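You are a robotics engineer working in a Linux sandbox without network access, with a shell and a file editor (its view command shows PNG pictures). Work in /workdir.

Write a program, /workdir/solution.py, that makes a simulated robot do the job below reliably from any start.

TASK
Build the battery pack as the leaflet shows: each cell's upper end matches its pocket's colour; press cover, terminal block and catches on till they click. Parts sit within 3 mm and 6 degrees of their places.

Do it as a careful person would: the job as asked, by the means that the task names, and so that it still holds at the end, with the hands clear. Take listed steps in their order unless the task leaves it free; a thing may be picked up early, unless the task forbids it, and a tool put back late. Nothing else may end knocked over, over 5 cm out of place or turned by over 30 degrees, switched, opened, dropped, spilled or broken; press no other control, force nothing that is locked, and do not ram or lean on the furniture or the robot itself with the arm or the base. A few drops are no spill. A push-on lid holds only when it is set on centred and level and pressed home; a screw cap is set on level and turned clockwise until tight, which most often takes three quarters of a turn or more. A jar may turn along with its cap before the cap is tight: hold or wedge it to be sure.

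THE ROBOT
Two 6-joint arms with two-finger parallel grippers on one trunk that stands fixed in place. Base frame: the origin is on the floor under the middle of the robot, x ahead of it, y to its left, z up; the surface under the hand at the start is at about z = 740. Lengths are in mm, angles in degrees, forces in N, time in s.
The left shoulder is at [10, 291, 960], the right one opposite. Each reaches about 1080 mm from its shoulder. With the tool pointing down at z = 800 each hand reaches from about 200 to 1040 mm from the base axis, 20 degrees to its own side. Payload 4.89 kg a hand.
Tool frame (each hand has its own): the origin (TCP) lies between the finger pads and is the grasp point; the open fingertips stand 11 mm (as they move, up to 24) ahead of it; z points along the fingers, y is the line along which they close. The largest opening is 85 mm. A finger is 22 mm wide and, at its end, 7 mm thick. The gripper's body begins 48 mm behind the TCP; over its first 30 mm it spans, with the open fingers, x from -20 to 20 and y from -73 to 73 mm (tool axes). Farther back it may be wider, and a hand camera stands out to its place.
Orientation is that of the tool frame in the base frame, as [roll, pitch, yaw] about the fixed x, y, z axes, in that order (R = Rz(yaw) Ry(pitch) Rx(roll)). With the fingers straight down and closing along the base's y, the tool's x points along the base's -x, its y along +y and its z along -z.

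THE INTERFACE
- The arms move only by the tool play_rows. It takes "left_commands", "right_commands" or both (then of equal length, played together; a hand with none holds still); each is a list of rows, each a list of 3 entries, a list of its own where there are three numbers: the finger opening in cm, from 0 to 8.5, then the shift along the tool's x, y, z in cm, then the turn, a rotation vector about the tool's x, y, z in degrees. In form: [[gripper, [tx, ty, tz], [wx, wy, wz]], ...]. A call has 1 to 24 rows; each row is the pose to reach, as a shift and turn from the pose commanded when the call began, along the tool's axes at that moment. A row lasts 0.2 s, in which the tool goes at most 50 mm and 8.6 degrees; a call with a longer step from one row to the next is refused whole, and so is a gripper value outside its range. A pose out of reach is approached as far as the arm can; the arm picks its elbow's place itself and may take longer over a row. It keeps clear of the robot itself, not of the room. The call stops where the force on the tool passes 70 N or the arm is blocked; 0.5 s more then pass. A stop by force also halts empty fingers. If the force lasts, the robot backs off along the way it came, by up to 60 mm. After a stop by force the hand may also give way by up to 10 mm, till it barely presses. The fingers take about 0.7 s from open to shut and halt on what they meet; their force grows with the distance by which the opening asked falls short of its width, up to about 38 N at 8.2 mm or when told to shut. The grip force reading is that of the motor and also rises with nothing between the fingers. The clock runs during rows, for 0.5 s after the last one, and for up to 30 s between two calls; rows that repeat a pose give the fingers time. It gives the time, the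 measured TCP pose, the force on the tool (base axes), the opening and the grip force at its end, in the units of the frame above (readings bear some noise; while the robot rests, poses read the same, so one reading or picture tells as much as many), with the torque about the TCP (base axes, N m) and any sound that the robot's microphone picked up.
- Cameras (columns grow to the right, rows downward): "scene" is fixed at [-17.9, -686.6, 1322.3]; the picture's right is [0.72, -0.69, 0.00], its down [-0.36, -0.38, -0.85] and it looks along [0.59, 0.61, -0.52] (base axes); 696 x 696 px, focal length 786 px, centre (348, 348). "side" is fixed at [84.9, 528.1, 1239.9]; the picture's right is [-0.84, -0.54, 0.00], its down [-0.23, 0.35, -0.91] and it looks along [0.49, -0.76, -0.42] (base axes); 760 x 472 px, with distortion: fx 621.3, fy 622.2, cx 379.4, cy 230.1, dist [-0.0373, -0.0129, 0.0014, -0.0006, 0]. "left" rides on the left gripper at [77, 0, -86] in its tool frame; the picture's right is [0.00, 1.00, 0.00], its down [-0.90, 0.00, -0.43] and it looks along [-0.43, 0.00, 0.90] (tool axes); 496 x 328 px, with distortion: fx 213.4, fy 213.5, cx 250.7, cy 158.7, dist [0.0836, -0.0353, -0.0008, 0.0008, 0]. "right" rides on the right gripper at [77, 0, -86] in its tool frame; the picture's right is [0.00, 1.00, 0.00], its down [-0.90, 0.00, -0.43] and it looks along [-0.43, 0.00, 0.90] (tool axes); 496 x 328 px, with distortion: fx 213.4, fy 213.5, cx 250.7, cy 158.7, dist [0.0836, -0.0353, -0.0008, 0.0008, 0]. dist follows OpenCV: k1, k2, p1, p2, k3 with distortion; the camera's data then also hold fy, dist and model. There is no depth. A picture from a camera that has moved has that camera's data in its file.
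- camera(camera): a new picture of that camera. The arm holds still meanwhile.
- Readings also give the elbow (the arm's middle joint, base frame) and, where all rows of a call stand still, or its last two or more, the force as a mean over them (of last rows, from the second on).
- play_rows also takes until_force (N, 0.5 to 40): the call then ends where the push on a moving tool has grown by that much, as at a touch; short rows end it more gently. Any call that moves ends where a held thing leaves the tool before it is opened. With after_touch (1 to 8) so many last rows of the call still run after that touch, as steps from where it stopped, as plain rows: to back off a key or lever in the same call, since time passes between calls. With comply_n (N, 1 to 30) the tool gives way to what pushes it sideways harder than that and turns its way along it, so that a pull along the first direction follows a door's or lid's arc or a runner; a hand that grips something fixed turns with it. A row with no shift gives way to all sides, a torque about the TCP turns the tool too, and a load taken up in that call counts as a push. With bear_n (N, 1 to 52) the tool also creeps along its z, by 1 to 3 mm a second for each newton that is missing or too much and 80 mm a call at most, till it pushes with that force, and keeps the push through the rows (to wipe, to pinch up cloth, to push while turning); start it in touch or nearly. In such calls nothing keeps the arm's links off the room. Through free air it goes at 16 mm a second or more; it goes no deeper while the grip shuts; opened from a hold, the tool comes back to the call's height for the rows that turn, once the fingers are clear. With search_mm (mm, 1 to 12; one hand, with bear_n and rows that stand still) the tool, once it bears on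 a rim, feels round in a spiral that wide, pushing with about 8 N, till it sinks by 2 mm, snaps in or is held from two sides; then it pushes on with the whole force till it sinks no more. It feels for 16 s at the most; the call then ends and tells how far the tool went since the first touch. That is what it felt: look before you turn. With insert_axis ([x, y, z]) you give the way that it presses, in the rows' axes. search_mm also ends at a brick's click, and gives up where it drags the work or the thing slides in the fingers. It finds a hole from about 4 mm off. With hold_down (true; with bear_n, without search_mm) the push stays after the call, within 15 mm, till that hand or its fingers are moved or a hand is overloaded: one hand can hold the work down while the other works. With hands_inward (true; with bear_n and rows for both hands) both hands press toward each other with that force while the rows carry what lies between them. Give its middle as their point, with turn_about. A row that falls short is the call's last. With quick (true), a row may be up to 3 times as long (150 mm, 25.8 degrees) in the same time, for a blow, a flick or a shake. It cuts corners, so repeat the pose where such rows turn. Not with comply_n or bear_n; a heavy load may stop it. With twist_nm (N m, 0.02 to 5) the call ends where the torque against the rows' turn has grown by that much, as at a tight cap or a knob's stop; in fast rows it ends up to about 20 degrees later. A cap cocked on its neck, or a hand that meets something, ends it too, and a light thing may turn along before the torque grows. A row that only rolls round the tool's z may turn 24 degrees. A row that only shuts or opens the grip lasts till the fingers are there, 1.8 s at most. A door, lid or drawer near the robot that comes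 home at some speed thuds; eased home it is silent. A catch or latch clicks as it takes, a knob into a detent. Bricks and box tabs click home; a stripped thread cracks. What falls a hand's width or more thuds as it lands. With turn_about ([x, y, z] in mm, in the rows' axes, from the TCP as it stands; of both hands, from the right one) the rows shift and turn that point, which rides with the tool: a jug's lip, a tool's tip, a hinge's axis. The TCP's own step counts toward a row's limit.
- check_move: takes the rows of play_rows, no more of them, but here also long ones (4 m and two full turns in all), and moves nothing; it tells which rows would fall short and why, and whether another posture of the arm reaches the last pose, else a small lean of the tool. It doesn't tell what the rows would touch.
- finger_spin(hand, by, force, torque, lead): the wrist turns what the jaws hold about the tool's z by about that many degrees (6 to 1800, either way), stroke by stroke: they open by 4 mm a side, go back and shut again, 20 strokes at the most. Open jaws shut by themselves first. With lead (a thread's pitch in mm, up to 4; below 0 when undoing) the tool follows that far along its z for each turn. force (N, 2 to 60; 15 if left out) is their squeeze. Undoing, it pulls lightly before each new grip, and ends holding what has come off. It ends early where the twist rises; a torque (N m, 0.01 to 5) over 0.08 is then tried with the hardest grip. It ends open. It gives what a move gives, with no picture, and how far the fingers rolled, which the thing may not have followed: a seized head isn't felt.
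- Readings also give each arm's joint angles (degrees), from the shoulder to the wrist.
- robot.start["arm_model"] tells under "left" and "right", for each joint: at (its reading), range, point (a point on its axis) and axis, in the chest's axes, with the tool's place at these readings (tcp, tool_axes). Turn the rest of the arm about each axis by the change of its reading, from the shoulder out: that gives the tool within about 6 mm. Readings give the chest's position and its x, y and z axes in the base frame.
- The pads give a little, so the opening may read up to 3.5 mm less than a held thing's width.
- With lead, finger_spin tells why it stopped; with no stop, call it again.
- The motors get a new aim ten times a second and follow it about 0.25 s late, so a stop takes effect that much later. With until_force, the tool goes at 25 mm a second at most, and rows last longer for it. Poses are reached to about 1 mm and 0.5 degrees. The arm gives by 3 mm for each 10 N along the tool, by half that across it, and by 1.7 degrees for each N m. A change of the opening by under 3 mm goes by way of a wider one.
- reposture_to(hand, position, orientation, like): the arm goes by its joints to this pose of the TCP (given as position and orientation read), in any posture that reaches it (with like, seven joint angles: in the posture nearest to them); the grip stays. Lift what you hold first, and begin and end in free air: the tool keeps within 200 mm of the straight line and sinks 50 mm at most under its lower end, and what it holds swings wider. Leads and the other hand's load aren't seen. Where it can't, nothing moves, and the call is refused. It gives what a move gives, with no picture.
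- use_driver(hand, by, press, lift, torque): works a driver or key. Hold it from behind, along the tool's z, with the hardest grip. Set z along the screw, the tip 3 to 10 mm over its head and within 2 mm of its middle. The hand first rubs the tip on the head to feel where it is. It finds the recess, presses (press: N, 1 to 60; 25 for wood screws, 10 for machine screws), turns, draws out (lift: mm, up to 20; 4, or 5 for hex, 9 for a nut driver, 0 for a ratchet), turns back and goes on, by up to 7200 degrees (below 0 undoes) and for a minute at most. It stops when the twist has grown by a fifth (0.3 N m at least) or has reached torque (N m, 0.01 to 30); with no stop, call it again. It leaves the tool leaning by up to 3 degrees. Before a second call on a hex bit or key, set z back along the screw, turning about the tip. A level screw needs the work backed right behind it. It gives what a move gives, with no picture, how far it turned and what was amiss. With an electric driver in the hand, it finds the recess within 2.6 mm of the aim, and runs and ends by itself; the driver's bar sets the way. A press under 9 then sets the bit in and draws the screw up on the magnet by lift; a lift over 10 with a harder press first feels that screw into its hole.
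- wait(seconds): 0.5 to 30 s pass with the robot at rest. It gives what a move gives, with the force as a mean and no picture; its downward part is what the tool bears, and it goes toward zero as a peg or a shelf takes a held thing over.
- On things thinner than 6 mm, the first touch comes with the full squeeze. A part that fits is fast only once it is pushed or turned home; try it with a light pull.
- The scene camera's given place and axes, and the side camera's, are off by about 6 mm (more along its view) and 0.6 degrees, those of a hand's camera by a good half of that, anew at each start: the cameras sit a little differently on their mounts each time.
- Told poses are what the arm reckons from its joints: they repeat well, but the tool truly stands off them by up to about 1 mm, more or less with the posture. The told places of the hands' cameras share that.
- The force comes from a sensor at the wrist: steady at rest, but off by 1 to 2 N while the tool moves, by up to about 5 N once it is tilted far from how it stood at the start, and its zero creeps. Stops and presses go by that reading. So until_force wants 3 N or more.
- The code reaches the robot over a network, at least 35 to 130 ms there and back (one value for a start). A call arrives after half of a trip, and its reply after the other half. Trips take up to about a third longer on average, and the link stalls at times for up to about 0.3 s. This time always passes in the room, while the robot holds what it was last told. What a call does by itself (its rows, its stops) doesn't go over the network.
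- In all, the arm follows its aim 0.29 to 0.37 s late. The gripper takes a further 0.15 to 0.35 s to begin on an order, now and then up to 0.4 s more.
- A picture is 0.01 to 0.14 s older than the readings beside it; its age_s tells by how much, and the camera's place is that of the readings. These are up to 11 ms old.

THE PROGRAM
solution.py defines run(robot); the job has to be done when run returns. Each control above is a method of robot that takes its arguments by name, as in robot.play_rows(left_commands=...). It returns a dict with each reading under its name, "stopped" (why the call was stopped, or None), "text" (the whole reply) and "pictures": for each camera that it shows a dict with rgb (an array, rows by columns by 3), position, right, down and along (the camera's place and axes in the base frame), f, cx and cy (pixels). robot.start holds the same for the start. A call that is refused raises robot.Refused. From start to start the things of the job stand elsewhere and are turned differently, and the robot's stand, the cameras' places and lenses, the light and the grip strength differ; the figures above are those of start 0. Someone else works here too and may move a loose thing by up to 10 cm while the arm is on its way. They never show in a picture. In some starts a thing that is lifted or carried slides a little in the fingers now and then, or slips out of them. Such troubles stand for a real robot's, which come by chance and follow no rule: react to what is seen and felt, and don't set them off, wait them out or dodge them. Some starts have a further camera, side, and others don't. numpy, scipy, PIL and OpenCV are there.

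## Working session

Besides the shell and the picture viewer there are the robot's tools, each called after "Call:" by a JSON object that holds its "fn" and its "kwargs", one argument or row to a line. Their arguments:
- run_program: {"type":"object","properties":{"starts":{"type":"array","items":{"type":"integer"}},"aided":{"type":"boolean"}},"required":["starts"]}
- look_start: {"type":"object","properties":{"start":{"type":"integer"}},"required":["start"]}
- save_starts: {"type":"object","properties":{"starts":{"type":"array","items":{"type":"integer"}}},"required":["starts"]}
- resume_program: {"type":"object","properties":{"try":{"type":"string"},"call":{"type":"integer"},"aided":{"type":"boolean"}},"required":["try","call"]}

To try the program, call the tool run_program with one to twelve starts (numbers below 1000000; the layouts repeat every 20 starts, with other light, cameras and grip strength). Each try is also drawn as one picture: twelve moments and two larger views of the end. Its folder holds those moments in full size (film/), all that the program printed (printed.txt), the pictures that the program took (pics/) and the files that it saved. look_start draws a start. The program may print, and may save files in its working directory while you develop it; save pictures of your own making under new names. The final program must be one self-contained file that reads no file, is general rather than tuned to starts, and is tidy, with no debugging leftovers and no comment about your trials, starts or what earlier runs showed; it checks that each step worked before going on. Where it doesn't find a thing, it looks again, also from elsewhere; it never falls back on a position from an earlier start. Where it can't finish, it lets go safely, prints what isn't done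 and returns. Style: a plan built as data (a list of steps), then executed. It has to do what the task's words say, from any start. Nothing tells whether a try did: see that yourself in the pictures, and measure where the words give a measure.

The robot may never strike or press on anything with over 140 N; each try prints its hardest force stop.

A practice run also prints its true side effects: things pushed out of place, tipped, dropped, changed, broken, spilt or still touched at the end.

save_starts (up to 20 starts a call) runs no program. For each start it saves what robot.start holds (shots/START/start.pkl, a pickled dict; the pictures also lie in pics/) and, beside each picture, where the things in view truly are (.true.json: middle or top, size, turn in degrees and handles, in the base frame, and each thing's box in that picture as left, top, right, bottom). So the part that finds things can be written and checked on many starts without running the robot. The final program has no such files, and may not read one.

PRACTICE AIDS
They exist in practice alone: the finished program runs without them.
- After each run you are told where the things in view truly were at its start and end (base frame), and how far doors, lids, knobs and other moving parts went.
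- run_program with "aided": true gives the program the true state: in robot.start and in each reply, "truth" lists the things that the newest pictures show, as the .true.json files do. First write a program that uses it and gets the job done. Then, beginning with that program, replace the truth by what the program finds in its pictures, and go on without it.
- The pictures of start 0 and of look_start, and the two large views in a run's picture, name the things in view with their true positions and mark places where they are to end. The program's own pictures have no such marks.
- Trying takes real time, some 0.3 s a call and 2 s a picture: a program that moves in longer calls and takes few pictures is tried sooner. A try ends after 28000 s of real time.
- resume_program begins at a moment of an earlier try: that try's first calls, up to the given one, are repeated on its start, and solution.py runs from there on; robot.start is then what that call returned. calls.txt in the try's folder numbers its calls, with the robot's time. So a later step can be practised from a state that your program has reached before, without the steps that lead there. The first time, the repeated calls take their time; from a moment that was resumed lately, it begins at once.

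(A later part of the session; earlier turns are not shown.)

View /workdir/dev/m1.png

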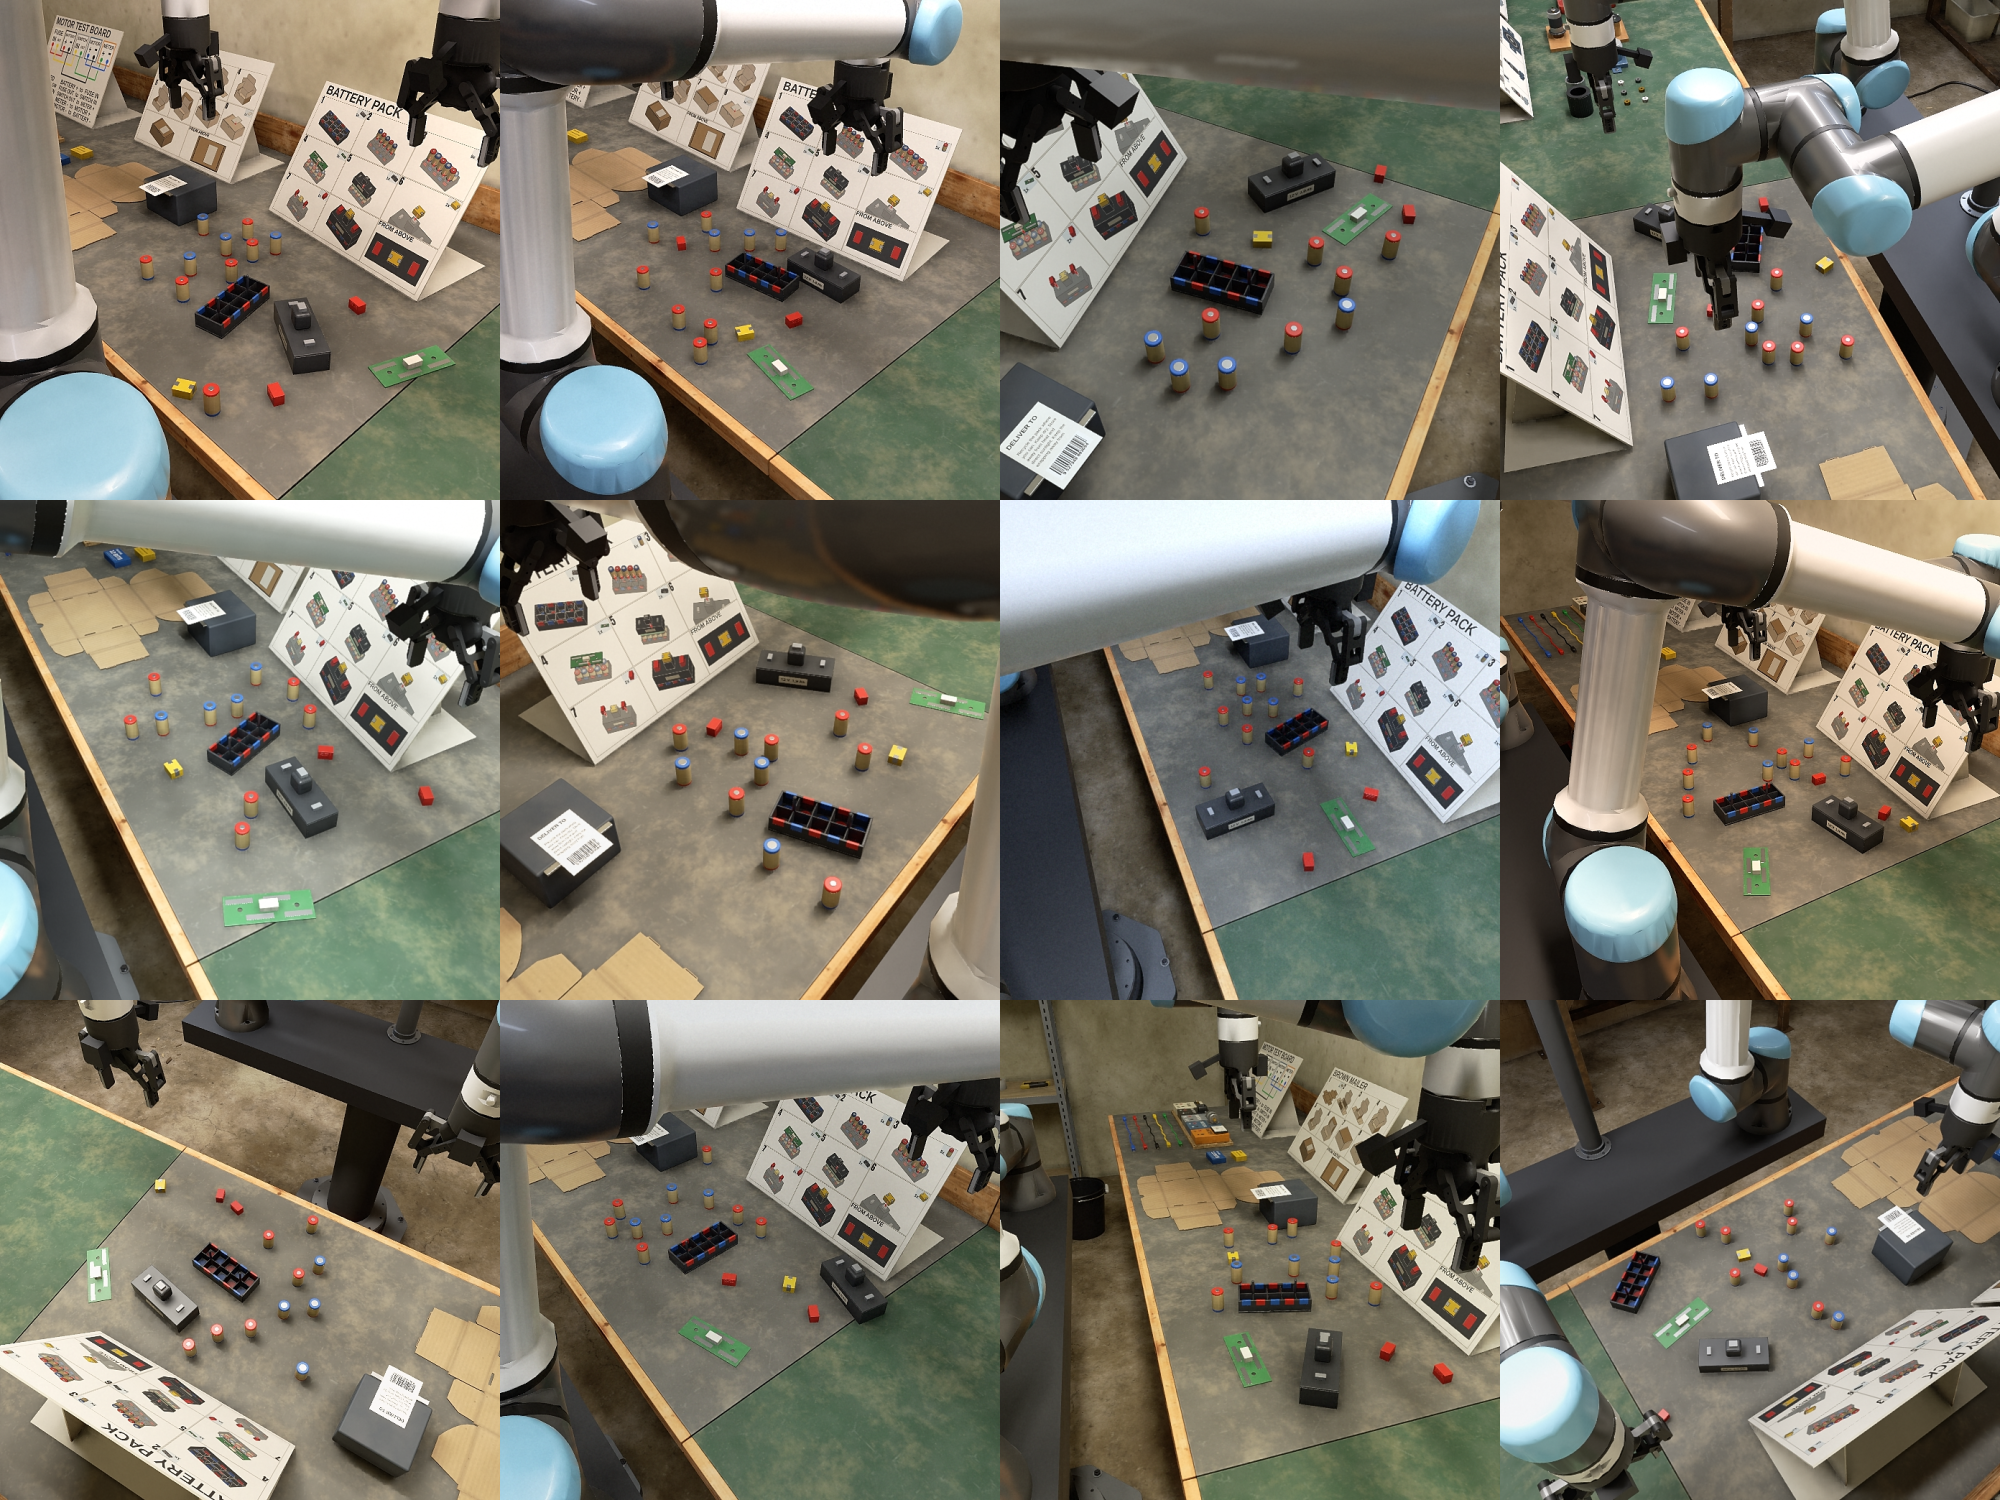

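View /workdir/dev/a.png

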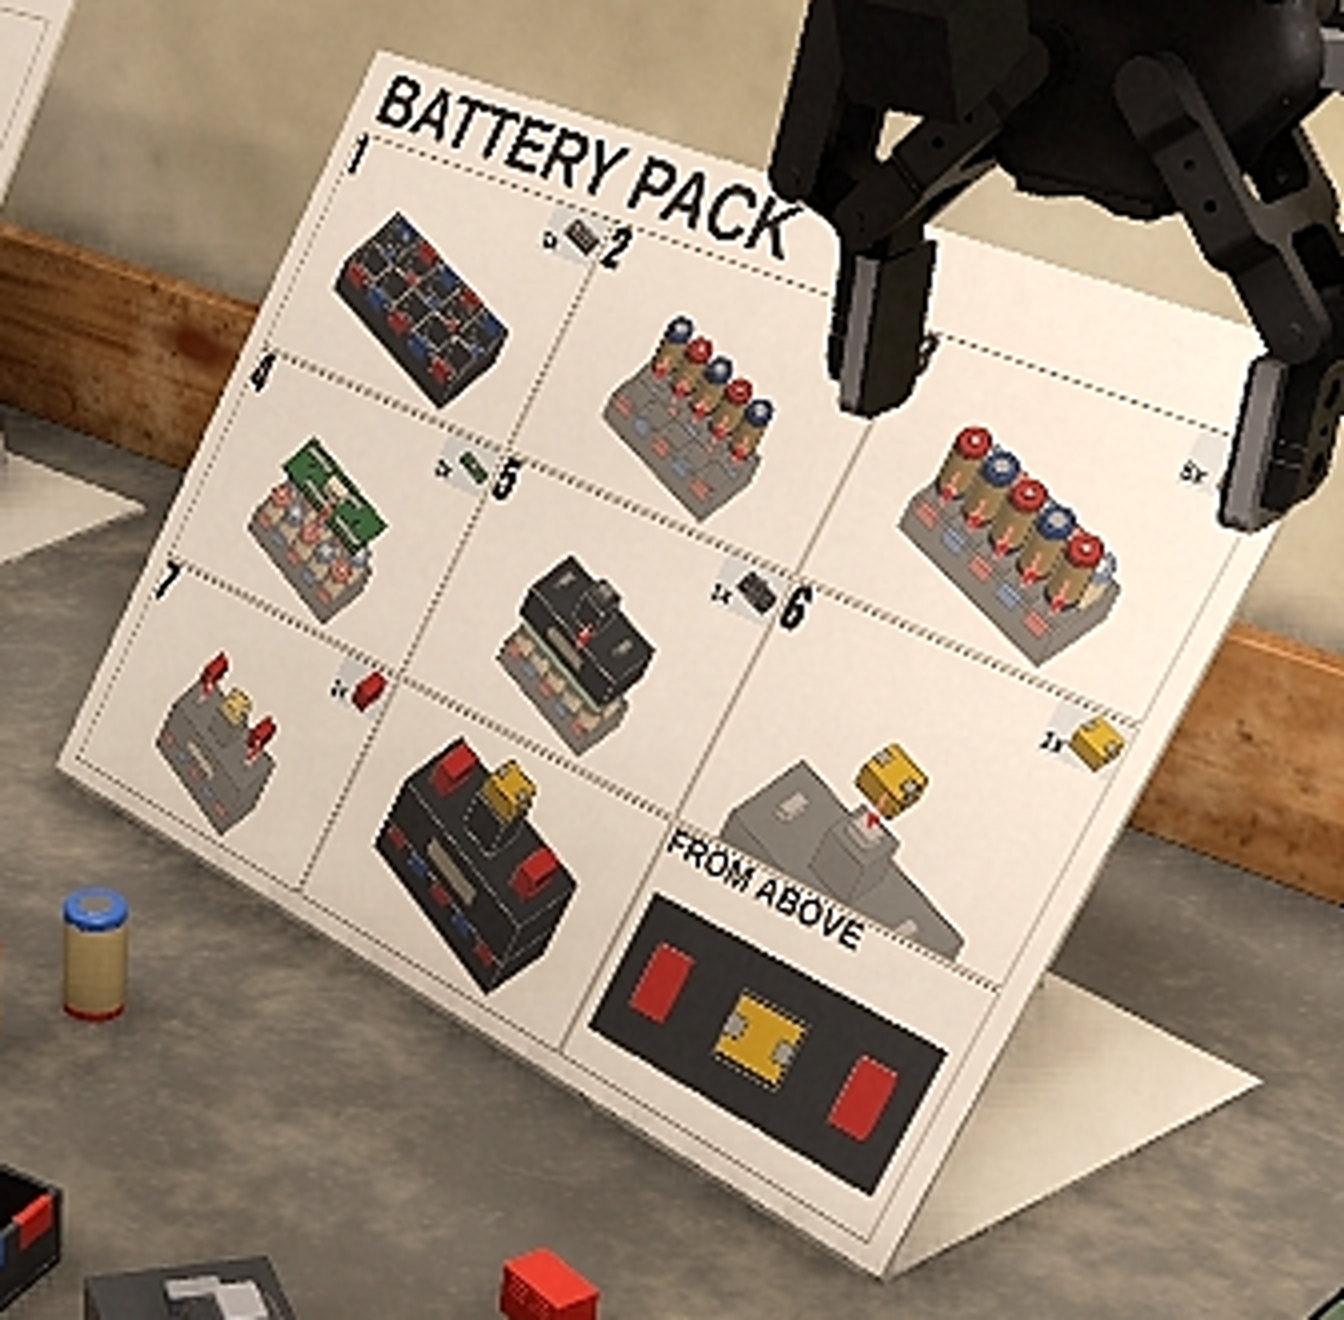

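View /workdir/dev/b.png

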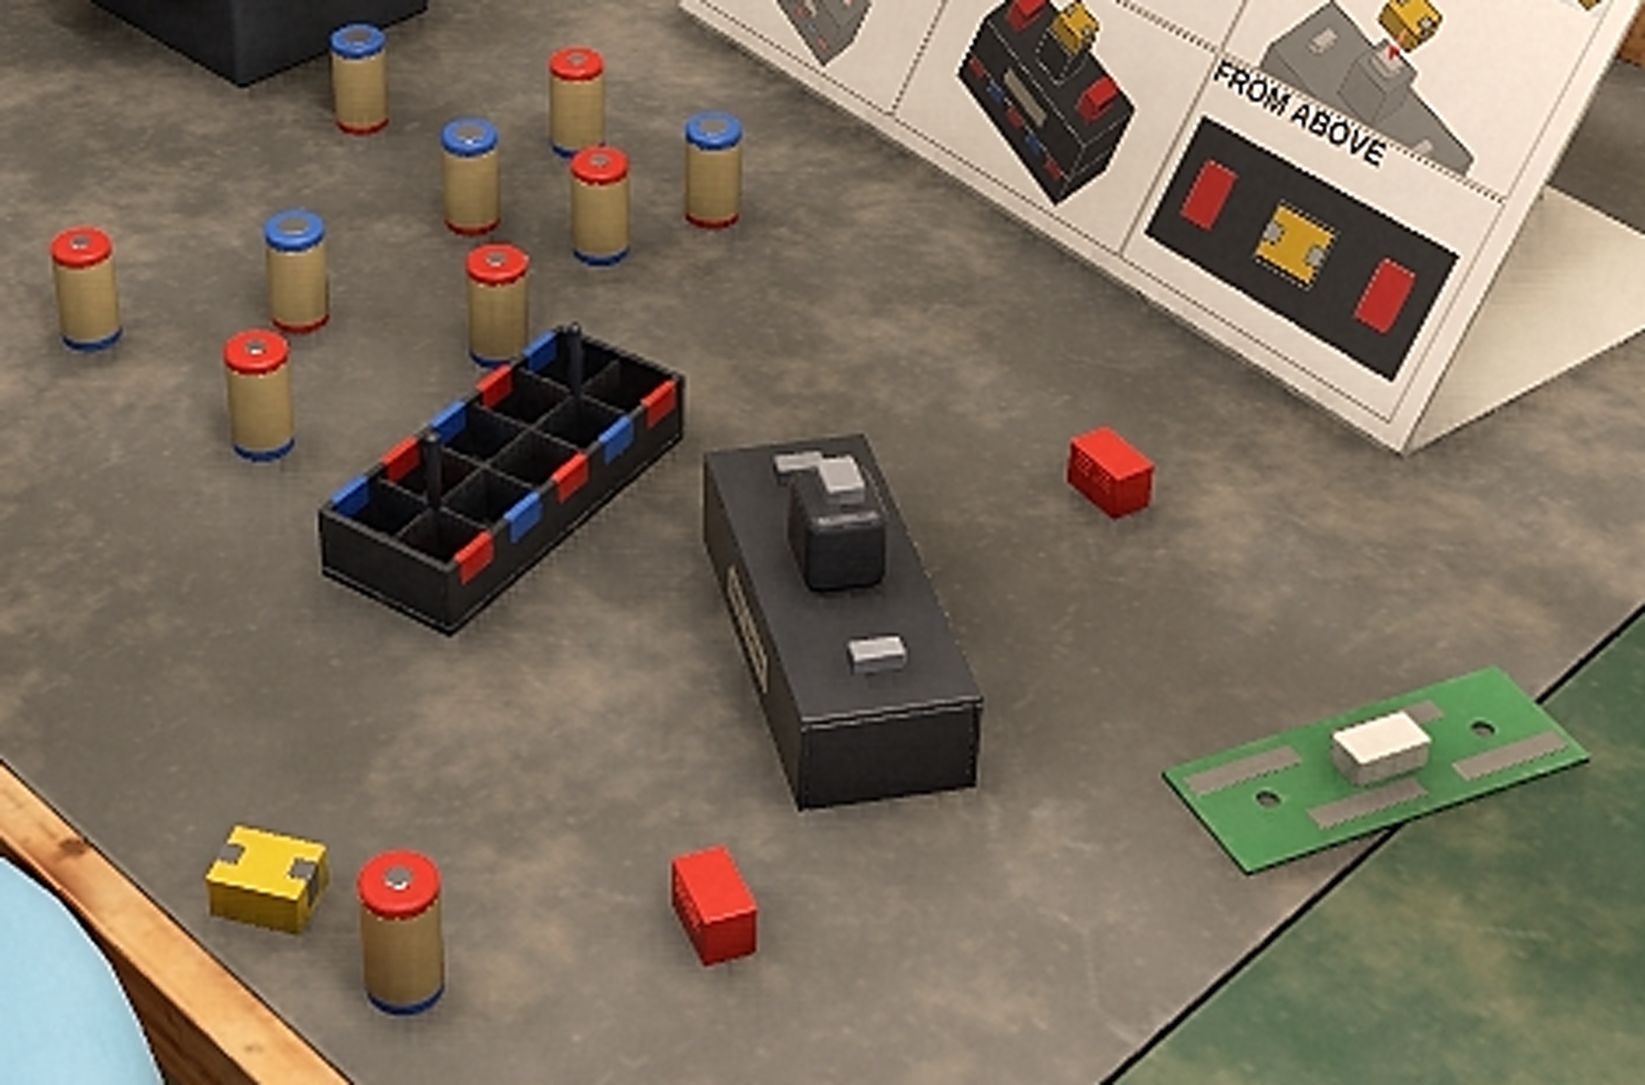

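```bash
cd /workdir; cat > dev/lib.py <<'E'
import numpy as np, cv2, json, pickle
def ray(p,uv):
    K=np.array([[p['f'],0,p['cx']],[0,p.get('fy',p['f']),p['cy']],[0,0,1.]])
    d=np.array(p.get('dist',[0]*5),float)
    n=cv2.undistortPoints(np.array(uv,float).reshape(-1,1,2),K,d).reshape(-1,2)
    R=np.array([p['right'],p['down'],p['along']],float)
    return np.c_[n,np.ones(len(n))]@R
def onz(p,uv,z):
    r=ray(p,uv);o=np.array(p['position'],float)
    return o+r*((z-o[2])/r[:,2:3])
def tri(ps,uvs):
    A=np.zeros((3,3));b=np.zeros(3)
    for p,uv in zip(ps,uvs):
        r=ray(p,uv)[0];r/=np.linalg.norm(r);M=np.eye(3)-np.outer(r,r);A+=M;b+=M@np.array(p['position'])
    return np.linalg.solve(A,b)
E
cd dev; python3 -c "
from lib import *
d=pickle.load(open('../shots/0/start.pkl','rb'))
P=d['pictures']
print(onz(P['scene'],[(581,420),(374,292),(675,370)],740))
print(tri([P['scene'],P['side']],[(454.5,112.5),(57,133)]))
print({k:(v if k!='rgb' else 0) for k,v in P['left'].items()})
import scipy,PIL,sys;print(sys.version,np.__version__,scipy.__version__,cv2.__version__)
"; pip list 2>/dev/null | head -40
```

```text
[[ 732.17269    -323.65106809  740.        ]
 [ 793.38171484   93.83754703  740.        ]
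 [ 923.13905212 -350.69953415  740.        ]]
[ 928.84630078   64.04052869 1001.87155563]
{'position': array([ 477.8,   84.6, 1112. ]), 'right': array([-7.0e-04,  1.0e+00, -1.4e-03]), 'down': array([0.903 , 0.0012, 0.4297]), 'along': array([ 0.4297, -0.001 , -0.903 ]), 'f': 213.4, 'cx': 250.7, 'cy': 158.7, 'fy': 213.5, 'dist': array([ 0.0836, -0.0353, -0.0008,  0.0008,  0.    ]), 'model': 'radial', 'age_s': 0.083, 'rgb': 0}
3.13.15 (main, Aug  5 2026, 12:25:43) [GCC 15.3.0] 2.3.5 1.16.1 4.12.0
```

```bash
cd /workdir; cat > dev/base.py <<'E'
import numpy as np, cv2, pickle
from scipy.spatial.transform import Rotation as Rot
def down(yaw):
    return Rot.from_euler('z',yaw,degrees=True).as_matrix()@np.diag([-1.,1,-1])
class Arm:
    def __init__(s,robot,side,st):
        s.r=robot;s.side=side;s.st=st;s.grip=85;s.sync()
    def meas(s):
        d=s.st['last']
        return np.array(d[s.side+'_position'],float),Rot.from_euler('xyz',d[s.side+'_orientation'],degrees=True).as_matrix()
    def sync(s): s.p,s.R=s.meas()
    def rows(s,p,R,grip,step=40,hold=0):
        dp=s.R.T@(p-s.p);w=Rot.from_matrix(s.R.T@R).as_rotvec(degrees=True)
        n=max(1,int(np.ceil(max(np.linalg.norm(dp)/step,np.linalg.norm(w)/8))))
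        return dp,w,n
    def go(s,p=None,R=None,grip=None,step=40,hold=0,**kw):
        p=s.p if p is None else np.array(p,float);R=s.R if R is None else R
        if grip is not None:s.grip=grip
        while True:
            dp,w,n=s.rows(p,R,grip,step)
            m=min(n,24-hold)
            rows=[[s.grip/10,list(dp*(i+1)/n/10),list(w*(i+1)/n)] for i in range(m)]
            if m==n: rows+=[rows[-1]]*hold
            o=s.r.play_rows(**{s.side+'_commands':rows},**kw)
            s.st['last']=o
            s.p=s.p+s.R@dp*m/n;s.R=s.R@Rot.from_rotvec(w*m/n,degrees=True).as_matrix()
            if o['stopped'] or 'bear_n' in kw:
                print('stopped',o['stopped']);s.sync();return o
            if m==n:return o
    def err(s):
        p,R=s.meas();return np.round(p-s.p,2),np.round(Rot.from_matrix(s.R.T@R).as_rotvec(degrees=True),2)
CAM=np.array([77,0,-86.]);AL=np.array([-.43,0,.903])
E
cat dev/base.py > solution.py; cat >> solution.py <<'E'
def run(robot):
    st={'last':robot.start};L=Arm(robot,'left',st);A=Arm(robot,'right',st)
    o=L.go([500,420,1100]);print(o['text'],o.keys(),o['pictures'].keys())
    pics=[]
    def snap(tag):
        o=robot.camera(camera='right');pics.append((tag,o['pictures']['right'],A.meas()));print(tag,A.err(),o['time'] if 'time' in o else None);return o
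    bl=np.array([793,94,740.]);br=np.array([732,-324,740.]);up=np.array([929,64,1002.])-bl
    R=down(-8.3)@Rot.from_euler('y',-40,degrees=True).as_matrix()
    print(R[:,2],R@AL)
    for v in (.76,.46,.17):
        for u in ((.83,.5,.17) if v!=.46 else (.17,.5,.83)):
            t=bl+(br-bl)*u+up*v
            c=t-R@AL*160
            A.go(c-R@CAM,R,hold=1)
            o=snap(f'leaf{u}_{v}')
    print(o['text'],o.keys())
    A.go([560,-100,1000],down(0))
    for name,t,yaw in (('shell',[466,-115,760],11),('cover',[489,-245,775],57),('plate',[570,-395,745],-21),('catch',[378,-302,750],-24),('term',[293,-205,750],30)):
        for dy in (-90,0,90):
            R=down(yaw+dy)
            c=np.array(t)-R@AL*(185 if name in('cover','shell') else 170)
            A.go(c-R@CAM,R,hold=1);snap(f'{name}{dy}')
        A.go(A.p+[0,0,30])
    pickle.dump(pics,open('pics.pkl','wb'))
E
```

```text
(no output)
```

Call:
{"fn": "run_program", "kwargs": {
  "starts": [0],
  "aided": true
}}

```text
start 0: the program ran to its end; ended at 64 s after 55 calls; force stops 0; side effects: none; picture: runs/002_start0/film.png
truly, at the start (base frame, mm): battery shell middle [466.0, -115.0, 767.0], turned 11.0 degrees; battery cell middle [524.0, -44.0, 761.0], turned 152.0 degrees; battery cell middle [650.0, -31.0, 761.0], turned 125.0 degrees; battery cell middle [420.0, 71.0, 761.0], turned 26.0 degrees; battery cell middle [426.0, -29.0, 761.0], turned 83.0 degrees; battery cell middle [577.0, 32.0, 761.0], turned 108.0 degrees; battery cell middle [600.0, -19.0, 761.0], turned -91.0 degrees; battery cell middle [484.0, 25.0, 761.0], turned 72.0 degrees; battery cell middle [649.0, 47.0, 761.0], turned -84.0 degrees; battery cell middle [596.0, 125.0, 761.0], turned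 104.0 degrees; battery cell middle [300.0, -258.0, 761.0], turned 124.0 degrees; link plate middle [570.0, -395.0, 747.0], turned -21.0 degrees; battery cover middle [489.0, -245.0, 777.0], turned 57.0 degrees; terminal block middle [293.0, -205.0, 747.0], turned 120.0 degrees; release catch middle [620.0, -254.0, 749.0], turned 167.0 degrees; release catch middle [378.0, -302.0, 749.0], turned -24.0 degrees
truly, at the end (base frame, mm): battery shell middle [466.0, -115.0, 767.0], turned 11.0 degrees; battery cell middle [524.0, -44.0, 761.0], turned 152.0 degrees; battery cell middle [650.0, -31.0, 761.0], turned 125.0 degrees; battery cell middle [420.0, 71.0, 761.0], turned 26.0 degrees; battery cell middle [426.0, -29.0, 761.0], turned 83.0 degrees; battery cell middle [577.0, 32.0, 761.0], turned 108.0 degrees; battery cell middle [600.0, -19.0, 761.0], turned -91.0 degrees; battery cell middle [484.0, 25.0, 761.0], turned 72.0 degrees; battery cell middle [649.0, 47.0, 761.0], turned -84.0 degrees; battery cell middle [596.0, 125.0, 761.0], turned 104.0 degrees; battery cell middle [300.0, -258.0, 761.0], turned 124.0 degrees; link plate middle [570.0, -395.0, 747.0], turned -21.0 degrees; battery cover middle [489.0, -245.0, 777.0], turned 57.0 degrees; terminal block middle [293.0, -205.0, 747.0], turned 120.0 degrees; release catch middle [620.0, -254.0, 749.0], turned 167.0 degrees; release catch middle [378.0, -302.0, 749.0], turned -24.0 degrees
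.0, 0.0001, 0.0], [-0.0001, 1.0, 0.0], [0.0, 0.0, 1.0]] dict_keys(['stopped', 'text', 'time', 'left_position', 'left_orientation', 'left_ft_force', 'left_ft_torque', 'left_finger_gap', 'left_grasp_force', 'left_joint angles', 'left_elbow', 'right_position', 'right_orientation', 'right_ft_force', 'right_ft_torque', 'right_finger_gap', 'right_grasp_force', 'right_joint angles', 'right_elbow', "left joints allow a turn about the tool's z of", 'chest position', 'chest axes', 'truth', 'pictures']) dict_keys([])
[ 0.63605492 -0.09279038 -0.76604444] [ 0.9003065  -0.13134051 -0.41533946]
leaf0.83_0.76 (array([ 0.05, -0.48, -1.09]), array([0. , 0.1, 0. ])) None
leaf0.5_0.76 (array([ 0.12,  0.18, -0.29]), array([ 0., -0.,  0.])) None
leaf0.17_0.76 (array([-0.31, -0.36, -0.69]), array([0.1, 0. , 0. ])) None
leaf0.17_0.46 (array([-0.01, -0.56, -0.29]), array([ 0., -0.,  0.])) None
leaf0.5_0.46 (array([-0.28, -0.32, -0.39]), array([-0.1,  0. ,  0. ])) None
leaf0.83_0.46 (array([-0.35, -0.48, -0.09]), array([ 0., -0.,  0.])) None
leaf0.83_0.17 (array([-0.41, -0.18, -0.11]), array([0., 0., 0.])) None
leaf0.5_0.17 (array([ 0.06, -0.12, -0.41]), array([0.1, 0. , 0. ])) None
leaf0.17_0.17 (array([-0.07, -0.06, -1.11]), array([0., 0., 0.])) None
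taken dict_keys(['stopped', 'text', 'taken', 'truth', 'pictures'])
shell-90 (array([ 0.29, -0.5 , -0.45]), array([ 0.2, -0.2, -0.1])) None
shell0 (array([ 0.3 , -0.31, -0.56]), array([-0.1,  0.1,  0.1])) None
shell90 (array([-0.19, -0.4 , -0.66]), array([-0.2,  0.1,  0. ])) None
cover-90 (array([ 0.14, -0.39, -0.46]), array([ 0.2,  0.1, -0. ])) None
cover0 (array([ 0.59, -0.46, -0.26]), array([ 0.1,  0.1, -0. ])) None
cover90 (array([ 0.36, -1.01,  0.04]), array([ 0.1,  0.1, -0. ])) None
plate-90 (array([-55.3 , 110.14,  52.79]), array([-0.21,  0.11, 74.  ])) None
plate0 (array([-60.84, 109.7 ,  52.59]), array([ 4.000e-02, -7.300e-01,  1.635e+02])) None
plate90 (array([-58.5 , 104.66,  52.59]), array([  -0.44,    0.4 , -106.5 ])) None
catch-90 (array([136.59,  18.76,  77.39]), array([-0.37, -0.39, 70.5 ])) None
catch0 (array([131.44,  18.69,  77.39]), array([ 2.0e-02, -7.2e-01,  1.6e+02])) None
catch90 (array([133.21,  14.94,  77.69]), array([  -0.25,    0.97, -110.  ])) None
term-90 (array([ 162.35, -186.02,   79.09]), array([ 7.500e-01, -5.000e-02, -1.101e+02])) None
term0 (array([ 156.02, -191.85,   79.69]), array([   0.3 ,    1.21, -110.09])) None
term90 (array([ 160.85, -193.98,   79.49]), array([ -1.05,   0.7 , -39.6 ])) None
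```

```bash
cd /workdir; ls runs/002_start0 runs/002_start0/pics | head -30; head -30 runs/002_start0/printed.txt | cut -c1-250; sed -n 34,42p runs/002_start0/calls.txt | cut -c1-400; python3 -c "
import pickle,cv2,numpy as np
P=pickle.load(open('runs/002_start0/pics.pkl','rb'))
ims=[cv2.resize(p[1]['rgb'][::-1,::-1,::-1][90:250,140:350],None,fx=3,fy=3,interpolation=cv2.INTER_CUBIC) for p in P[:9]]
o=[2,1,0,3,4,5,8,7,6]
cv2.imwrite('dev/a.png',np.vstack([np.hstack([ims[j] for j in o[i*3:i*3+3]]) for i in range(3)]))
ims=[cv2.resize(p[1]['rgb'][40:260,120:380,::-1],None,fx=2.5,fy=2.5,interpolation=cv2.INTER_CUBIC) for p in P[9:15]]
cv2.imwrite('dev/b.png',np.vstack([np.hstack(ims[i*3:i*3+3]) for i in range(2)]))
"
```

```text
runs/002_start0:
calls.txt
film
film.png
pics
pics.pkl
printed.txt
solution.py

runs/002_start0/pics:
000_left.json
000_left.png
000_right.json
000_right.png
000_scene.json
000_scene.png
000_side.json
000_side.png
003_right.json
003_right.png
006_right.json
006_right.png
008_right.json
008_right.png
010_right.json
010_right.png
013_right.json
013_right.png
015_right.json
015_right.png
time: 2.5
left_position: [499.2, 420.0, 1099.9]
left_orientation: [-179.8, 0.1, 180.0]
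left_ft_force: [0.0, -0.4, -0.5]
left_ft_torque: [0.03, 0.0, -0.02]
left_finger_gap: 85.3
left_grasp_force: 0.1
left_joint angles: [-17.9, -9.8, 0.0, 105.2, 95.4, 89.7, -17.9]
left_elbow: [-6.9, 391.1, 1379.1]
right_position: [590.8, -380.4, 1074.8]
right_orientation: [-179.9, 0.1, 180.0]
right_ft_force: [0.0, 0.1, -0.5]
right_ft_torque: [-0.03, -0.01, -0.02]
right_finger_gap: 85.3
right_grasp_force: 0.0
right_joint angles: [-10.3, 3.9, 0.0, 96.1, 100.1, 90.1, -10.3]
right_elbow: [89.9, -418.0, 1384.0]
left joints allow a turn about the tool's z of: [150.0, -190.0]
chest position: [0.2, -0.1, 960.0]
chest axes: [[1.0, 0.0001, 0.0], [-0.0001, 1.0, 0.0], [0.0, 0.0, 1.0]] dict_keys(['stopped', 'text', 'time', 'left_position', 'left_orientation', 'left_ft_force', 'left_ft_torque', 'left_finger_gap', 'left_grasp_force', 'left_joint angles', 'left_elb
[ 0.63605492 -0.09279038 -0.76604444] [ 0.9003065  -0.13134051 -0.41533946]
leaf0.83_0.76 (array([ 0.05, -0.48, -1.09]), array([0. , 0.1, 0. ])) None
leaf0.5_0.76 (array([ 0.12,  0.18, -0.29]), array([ 0., -0.,  0.])) None
leaf0.17_0.76 (array([-0.31, -0.36, -0.69]), array([0.1, 0. , 0. ])) None
leaf0.17_0.46 (array([-0.01, -0.56, -0.29]), array([ 0., -0.,  0.])) None
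leaf0.5_0.46 (array([-0.28, -0.32, -0.39]), array([-0.1,  0. ,  0. ])) None
leaf0.83_0.46 (array([-0.35, -0.48, -0.09]), array([ 0., -0.,  0.])) None
leaf0.83_0.17 (array([-0.41, -0.18, -0.11]), array([0., 0., 0.])) None
leaf0.5_0.17 (array([ 0.06, -0.12, -0.41]), array([0.1, 0. , 0. ])) None
leaf0.17_0.17 (array([-0.07, -0.06, -1.11]), array([0., 0., 0.])) None
34 44.9 s play_rows
35 46.4 s play_rows
36 46.5 s camera
37 47.4 s play_rows
38 47.6 s camera
39 48.5 s play_rows
40 48.6 s camera
41 49.5 s play_rows
42 50.5 s play_rows
```

View /workdir/dev/a.png

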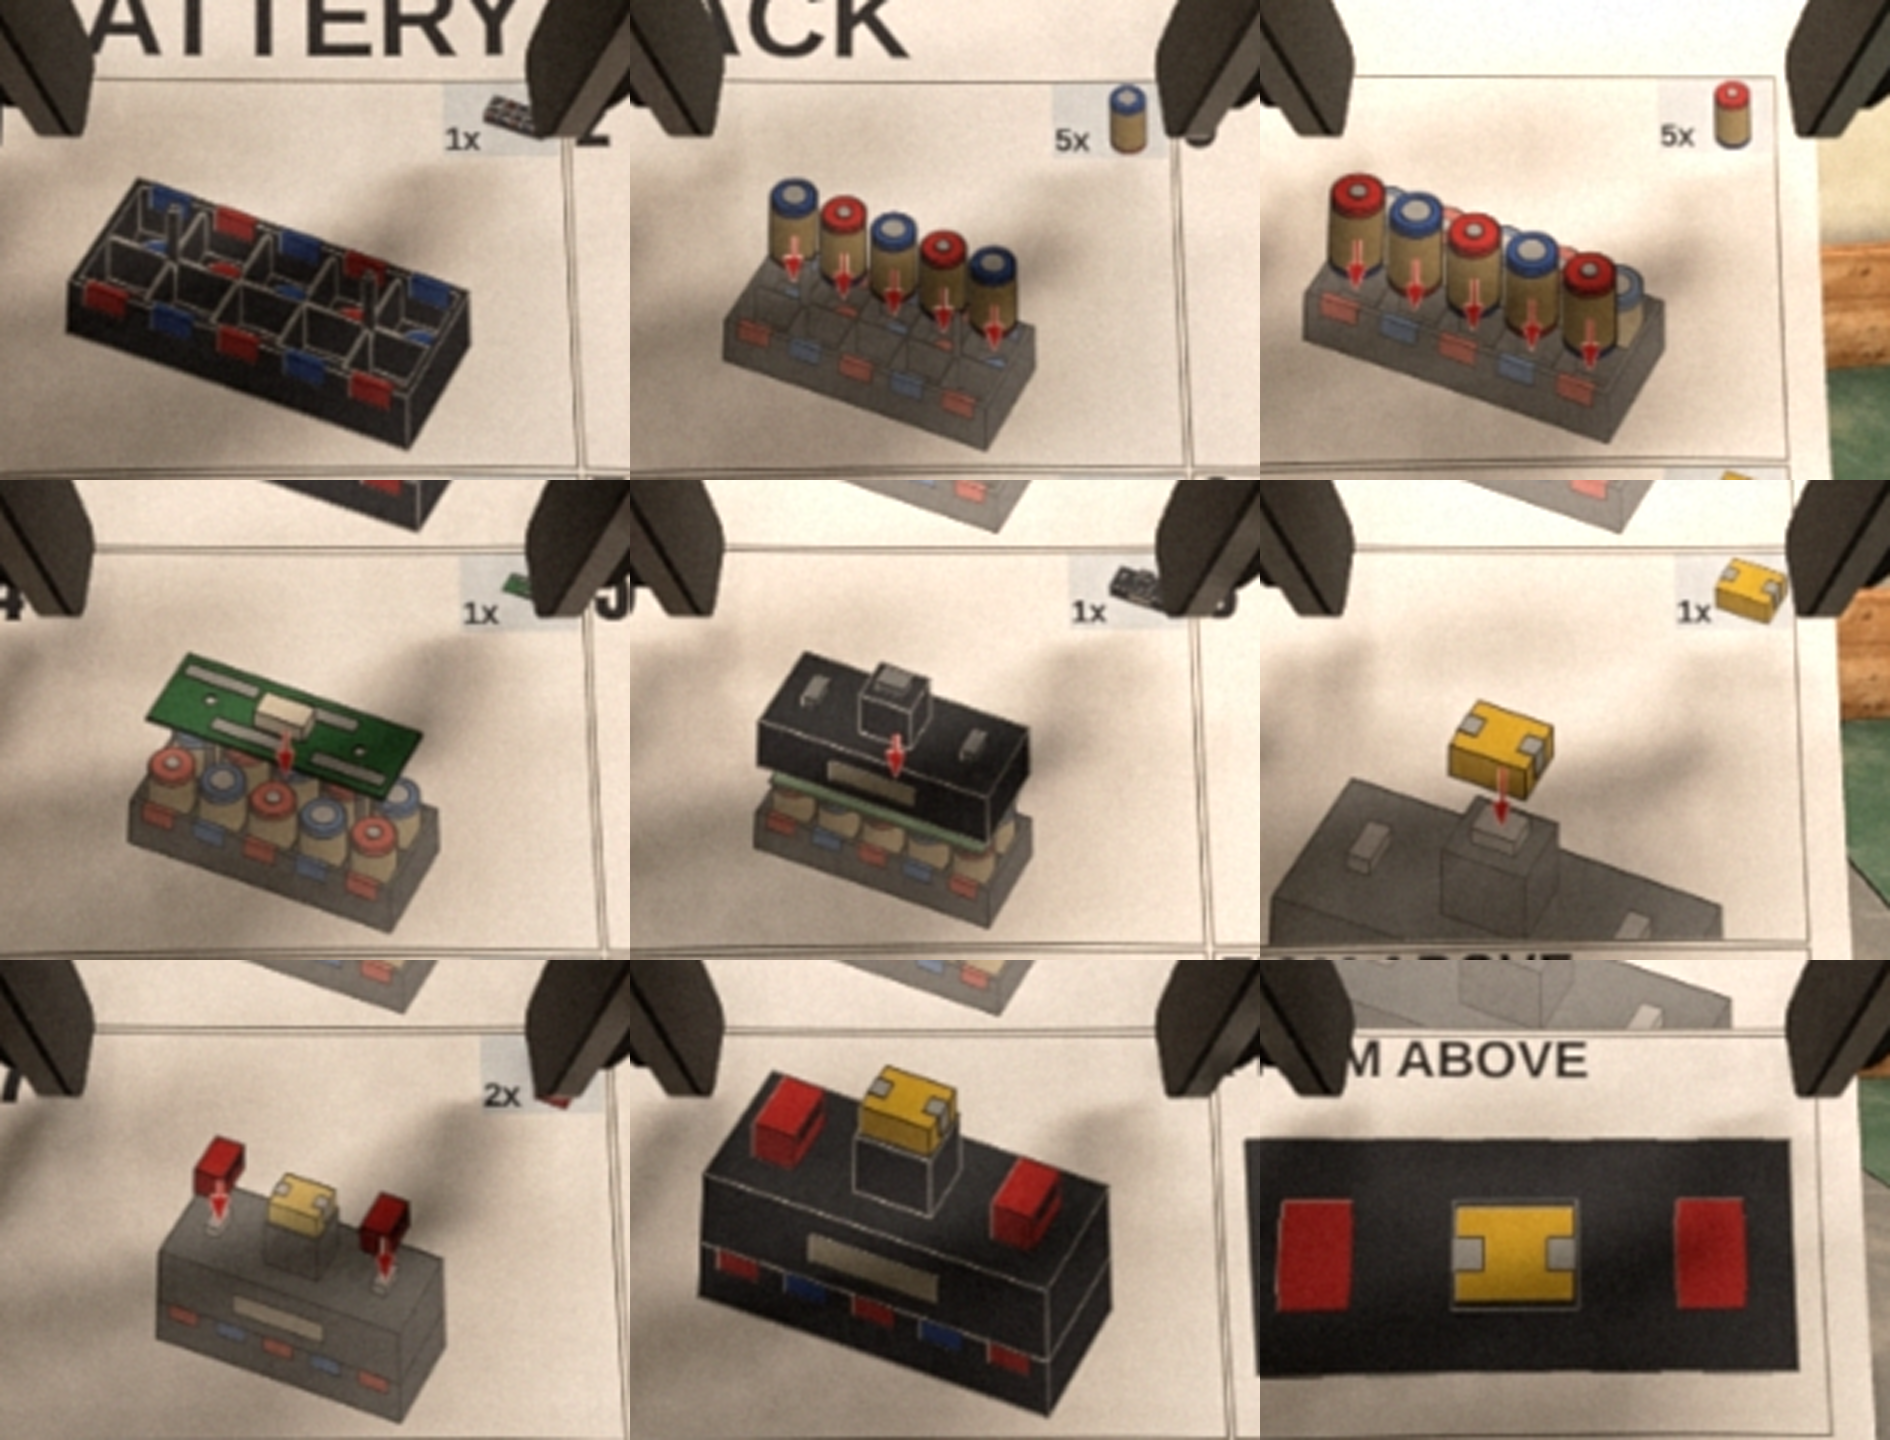

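View /workdir/dev/b.png

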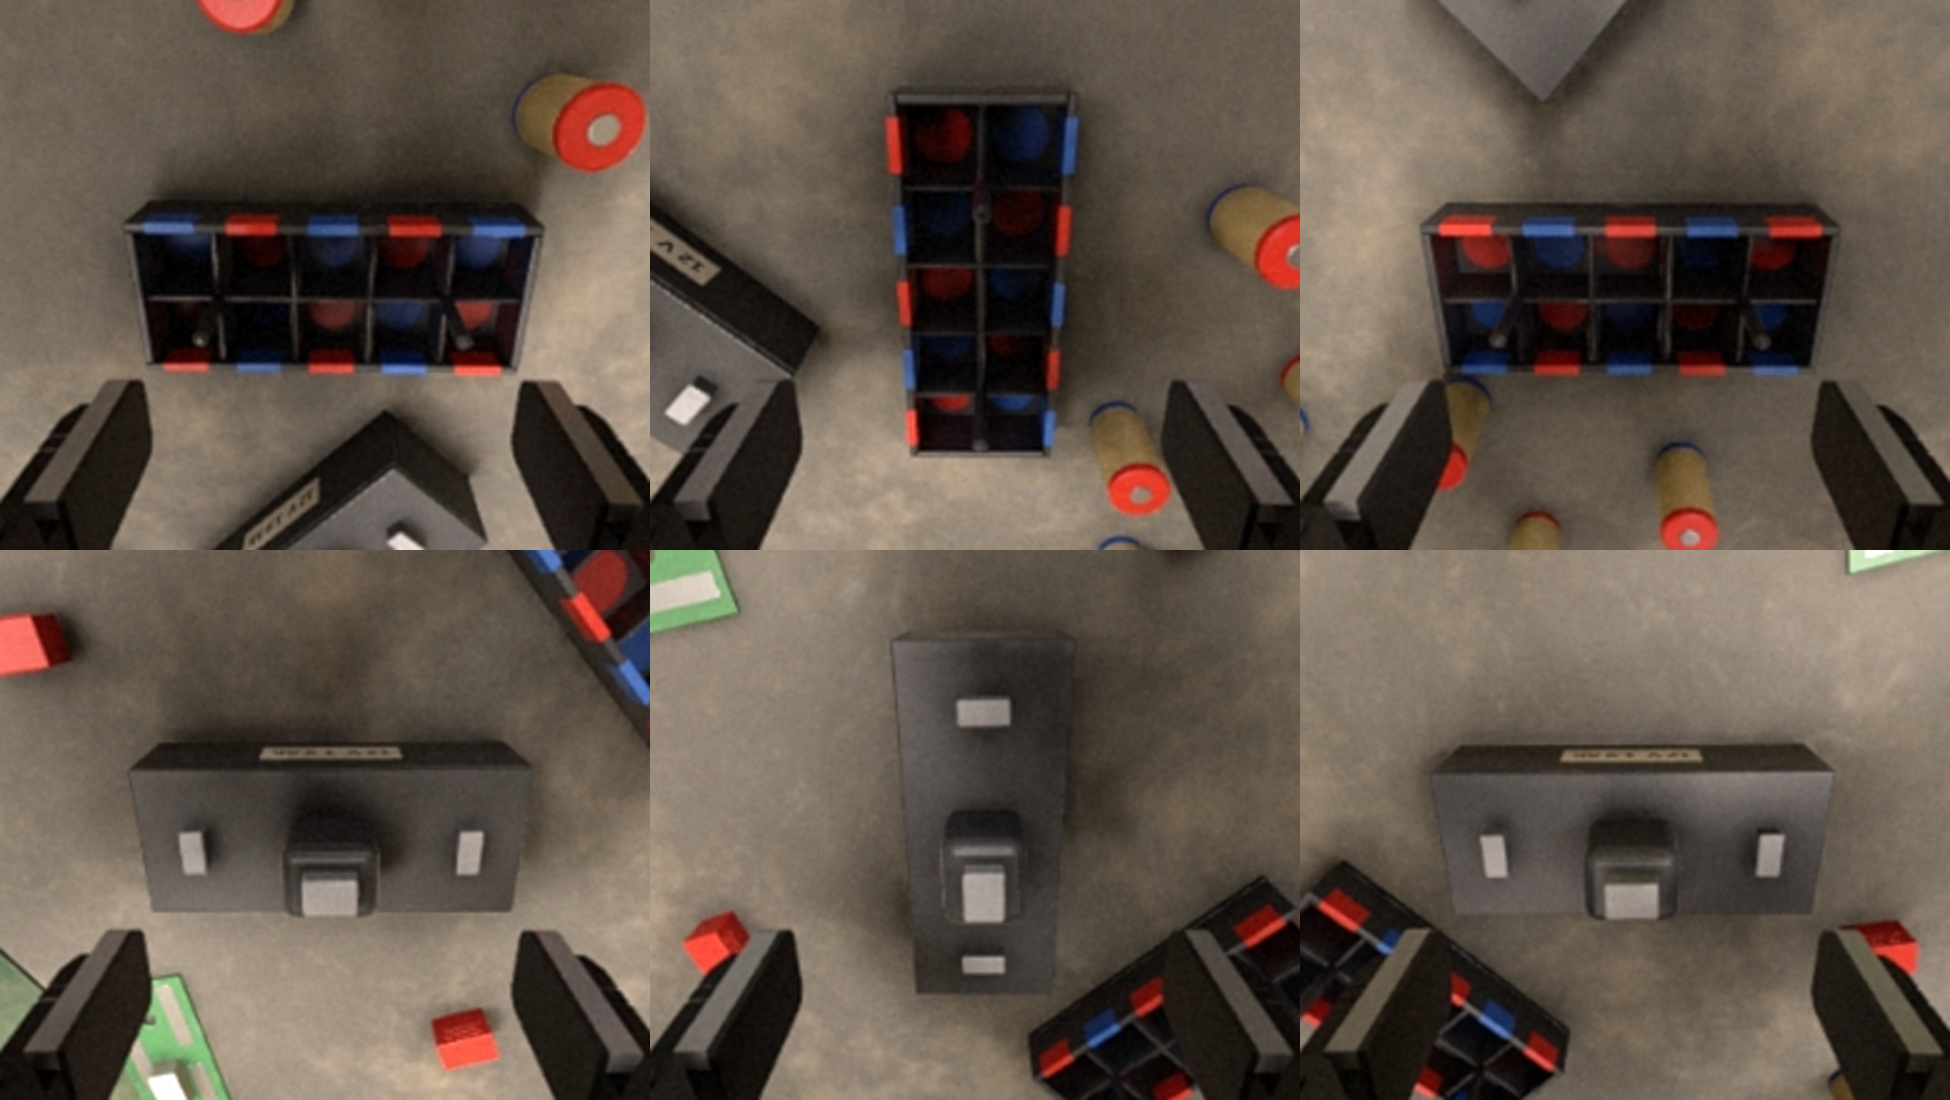

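```bash
cd /workdir
cat dev/base.py > solution.py; cat >> solution.py <<'E'
def run(robot):
    st={'last':robot.start};L=Arm(robot,'left',st);A=Arm(robot,'right',st)
    L.go([600,530,1150])
    pics=[]
    def snap(tag):
        o=robot.camera(camera='right');p=o['pictures']['right'];pics.append((tag,p,A.meas()));P,R=A.meas()
        print(tag,A.err(),np.round(R.T@(p['position']-P),2),np.round(R.T@p['along'],4));return o
    A.go([560,-100,1000],down(0))
    for name,t,yaws,d in (('shell',[466,-115,760],(-79,-34,11,56,101),175),('cover',[489,-245,775],(102,57,12,-33,-78),175),('plate',[570,-395,745],(-111,-66,-21,24,69),150),('catch',[378,-302,750],(66,21,-24,-69),150),('term',[293,-205,750],(-60,-15,30,75),150),('cells',[560,0,780],(90,30,-30,-90),190)):
        for yaw in yaws:
            R=down(yaw)
            c=np.array(t)-R@AL*d
            if yaw==yaws[0]:
                q=c-R@CAM;q[2]=900;A.go(q,R)
            A.go(c-R@CAM,R,hold=2);snap(f'{name}{yaw}')
        A.go(A.p+[0,0,40])
        for ax,a in (('y',25),('y',-25),('x',25),('x',-25)):
            if name in('catch','term') and a!=25 : continue
            R=down(yaws[2])@Rot.from_euler(ax,a,degrees=True).as_matrix()
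            c=np.array(t)-R@AL*(d+25)
            A.go(c-R@CAM,R,hold=2);snap(f'{name}{ax}{a}')
        A.go([*A.p[:2],900],down(yaws[2]))
    pickle.dump(pics,open('pics.pkl','wb'))
    A.go([580,-170,800],down(0),grip=22)
    for i in range(3):
        st['last']=robot.wait(seconds=.5);print('settle',A.err())
    for d in ([.3,0,0],[.3,0,0],[.3,0,0],[-.3,0,0],[-.3,0,0],[0,.3,0],[0,.3,0],[0,-.3,0],[0,-.3,0],[0,0,-10],[0,0,-10],[0,0,10]):
        A.go(A.p+d,hold=1);print(d,A.err(),st['last']['right_ft_force'])
    for g in (22,0,55):
        A.go([580,-170,775],grip=g,hold=4)
        o=A.go([580,-170,750],step=1.5,until_force=4);print(g,o['right_position'],o['right_ft_force'],o['right_finger_gap'])
    print(o['text'])
    A.go([580,-170,900]);print(A.err())
E
```

```text
(no output)
```

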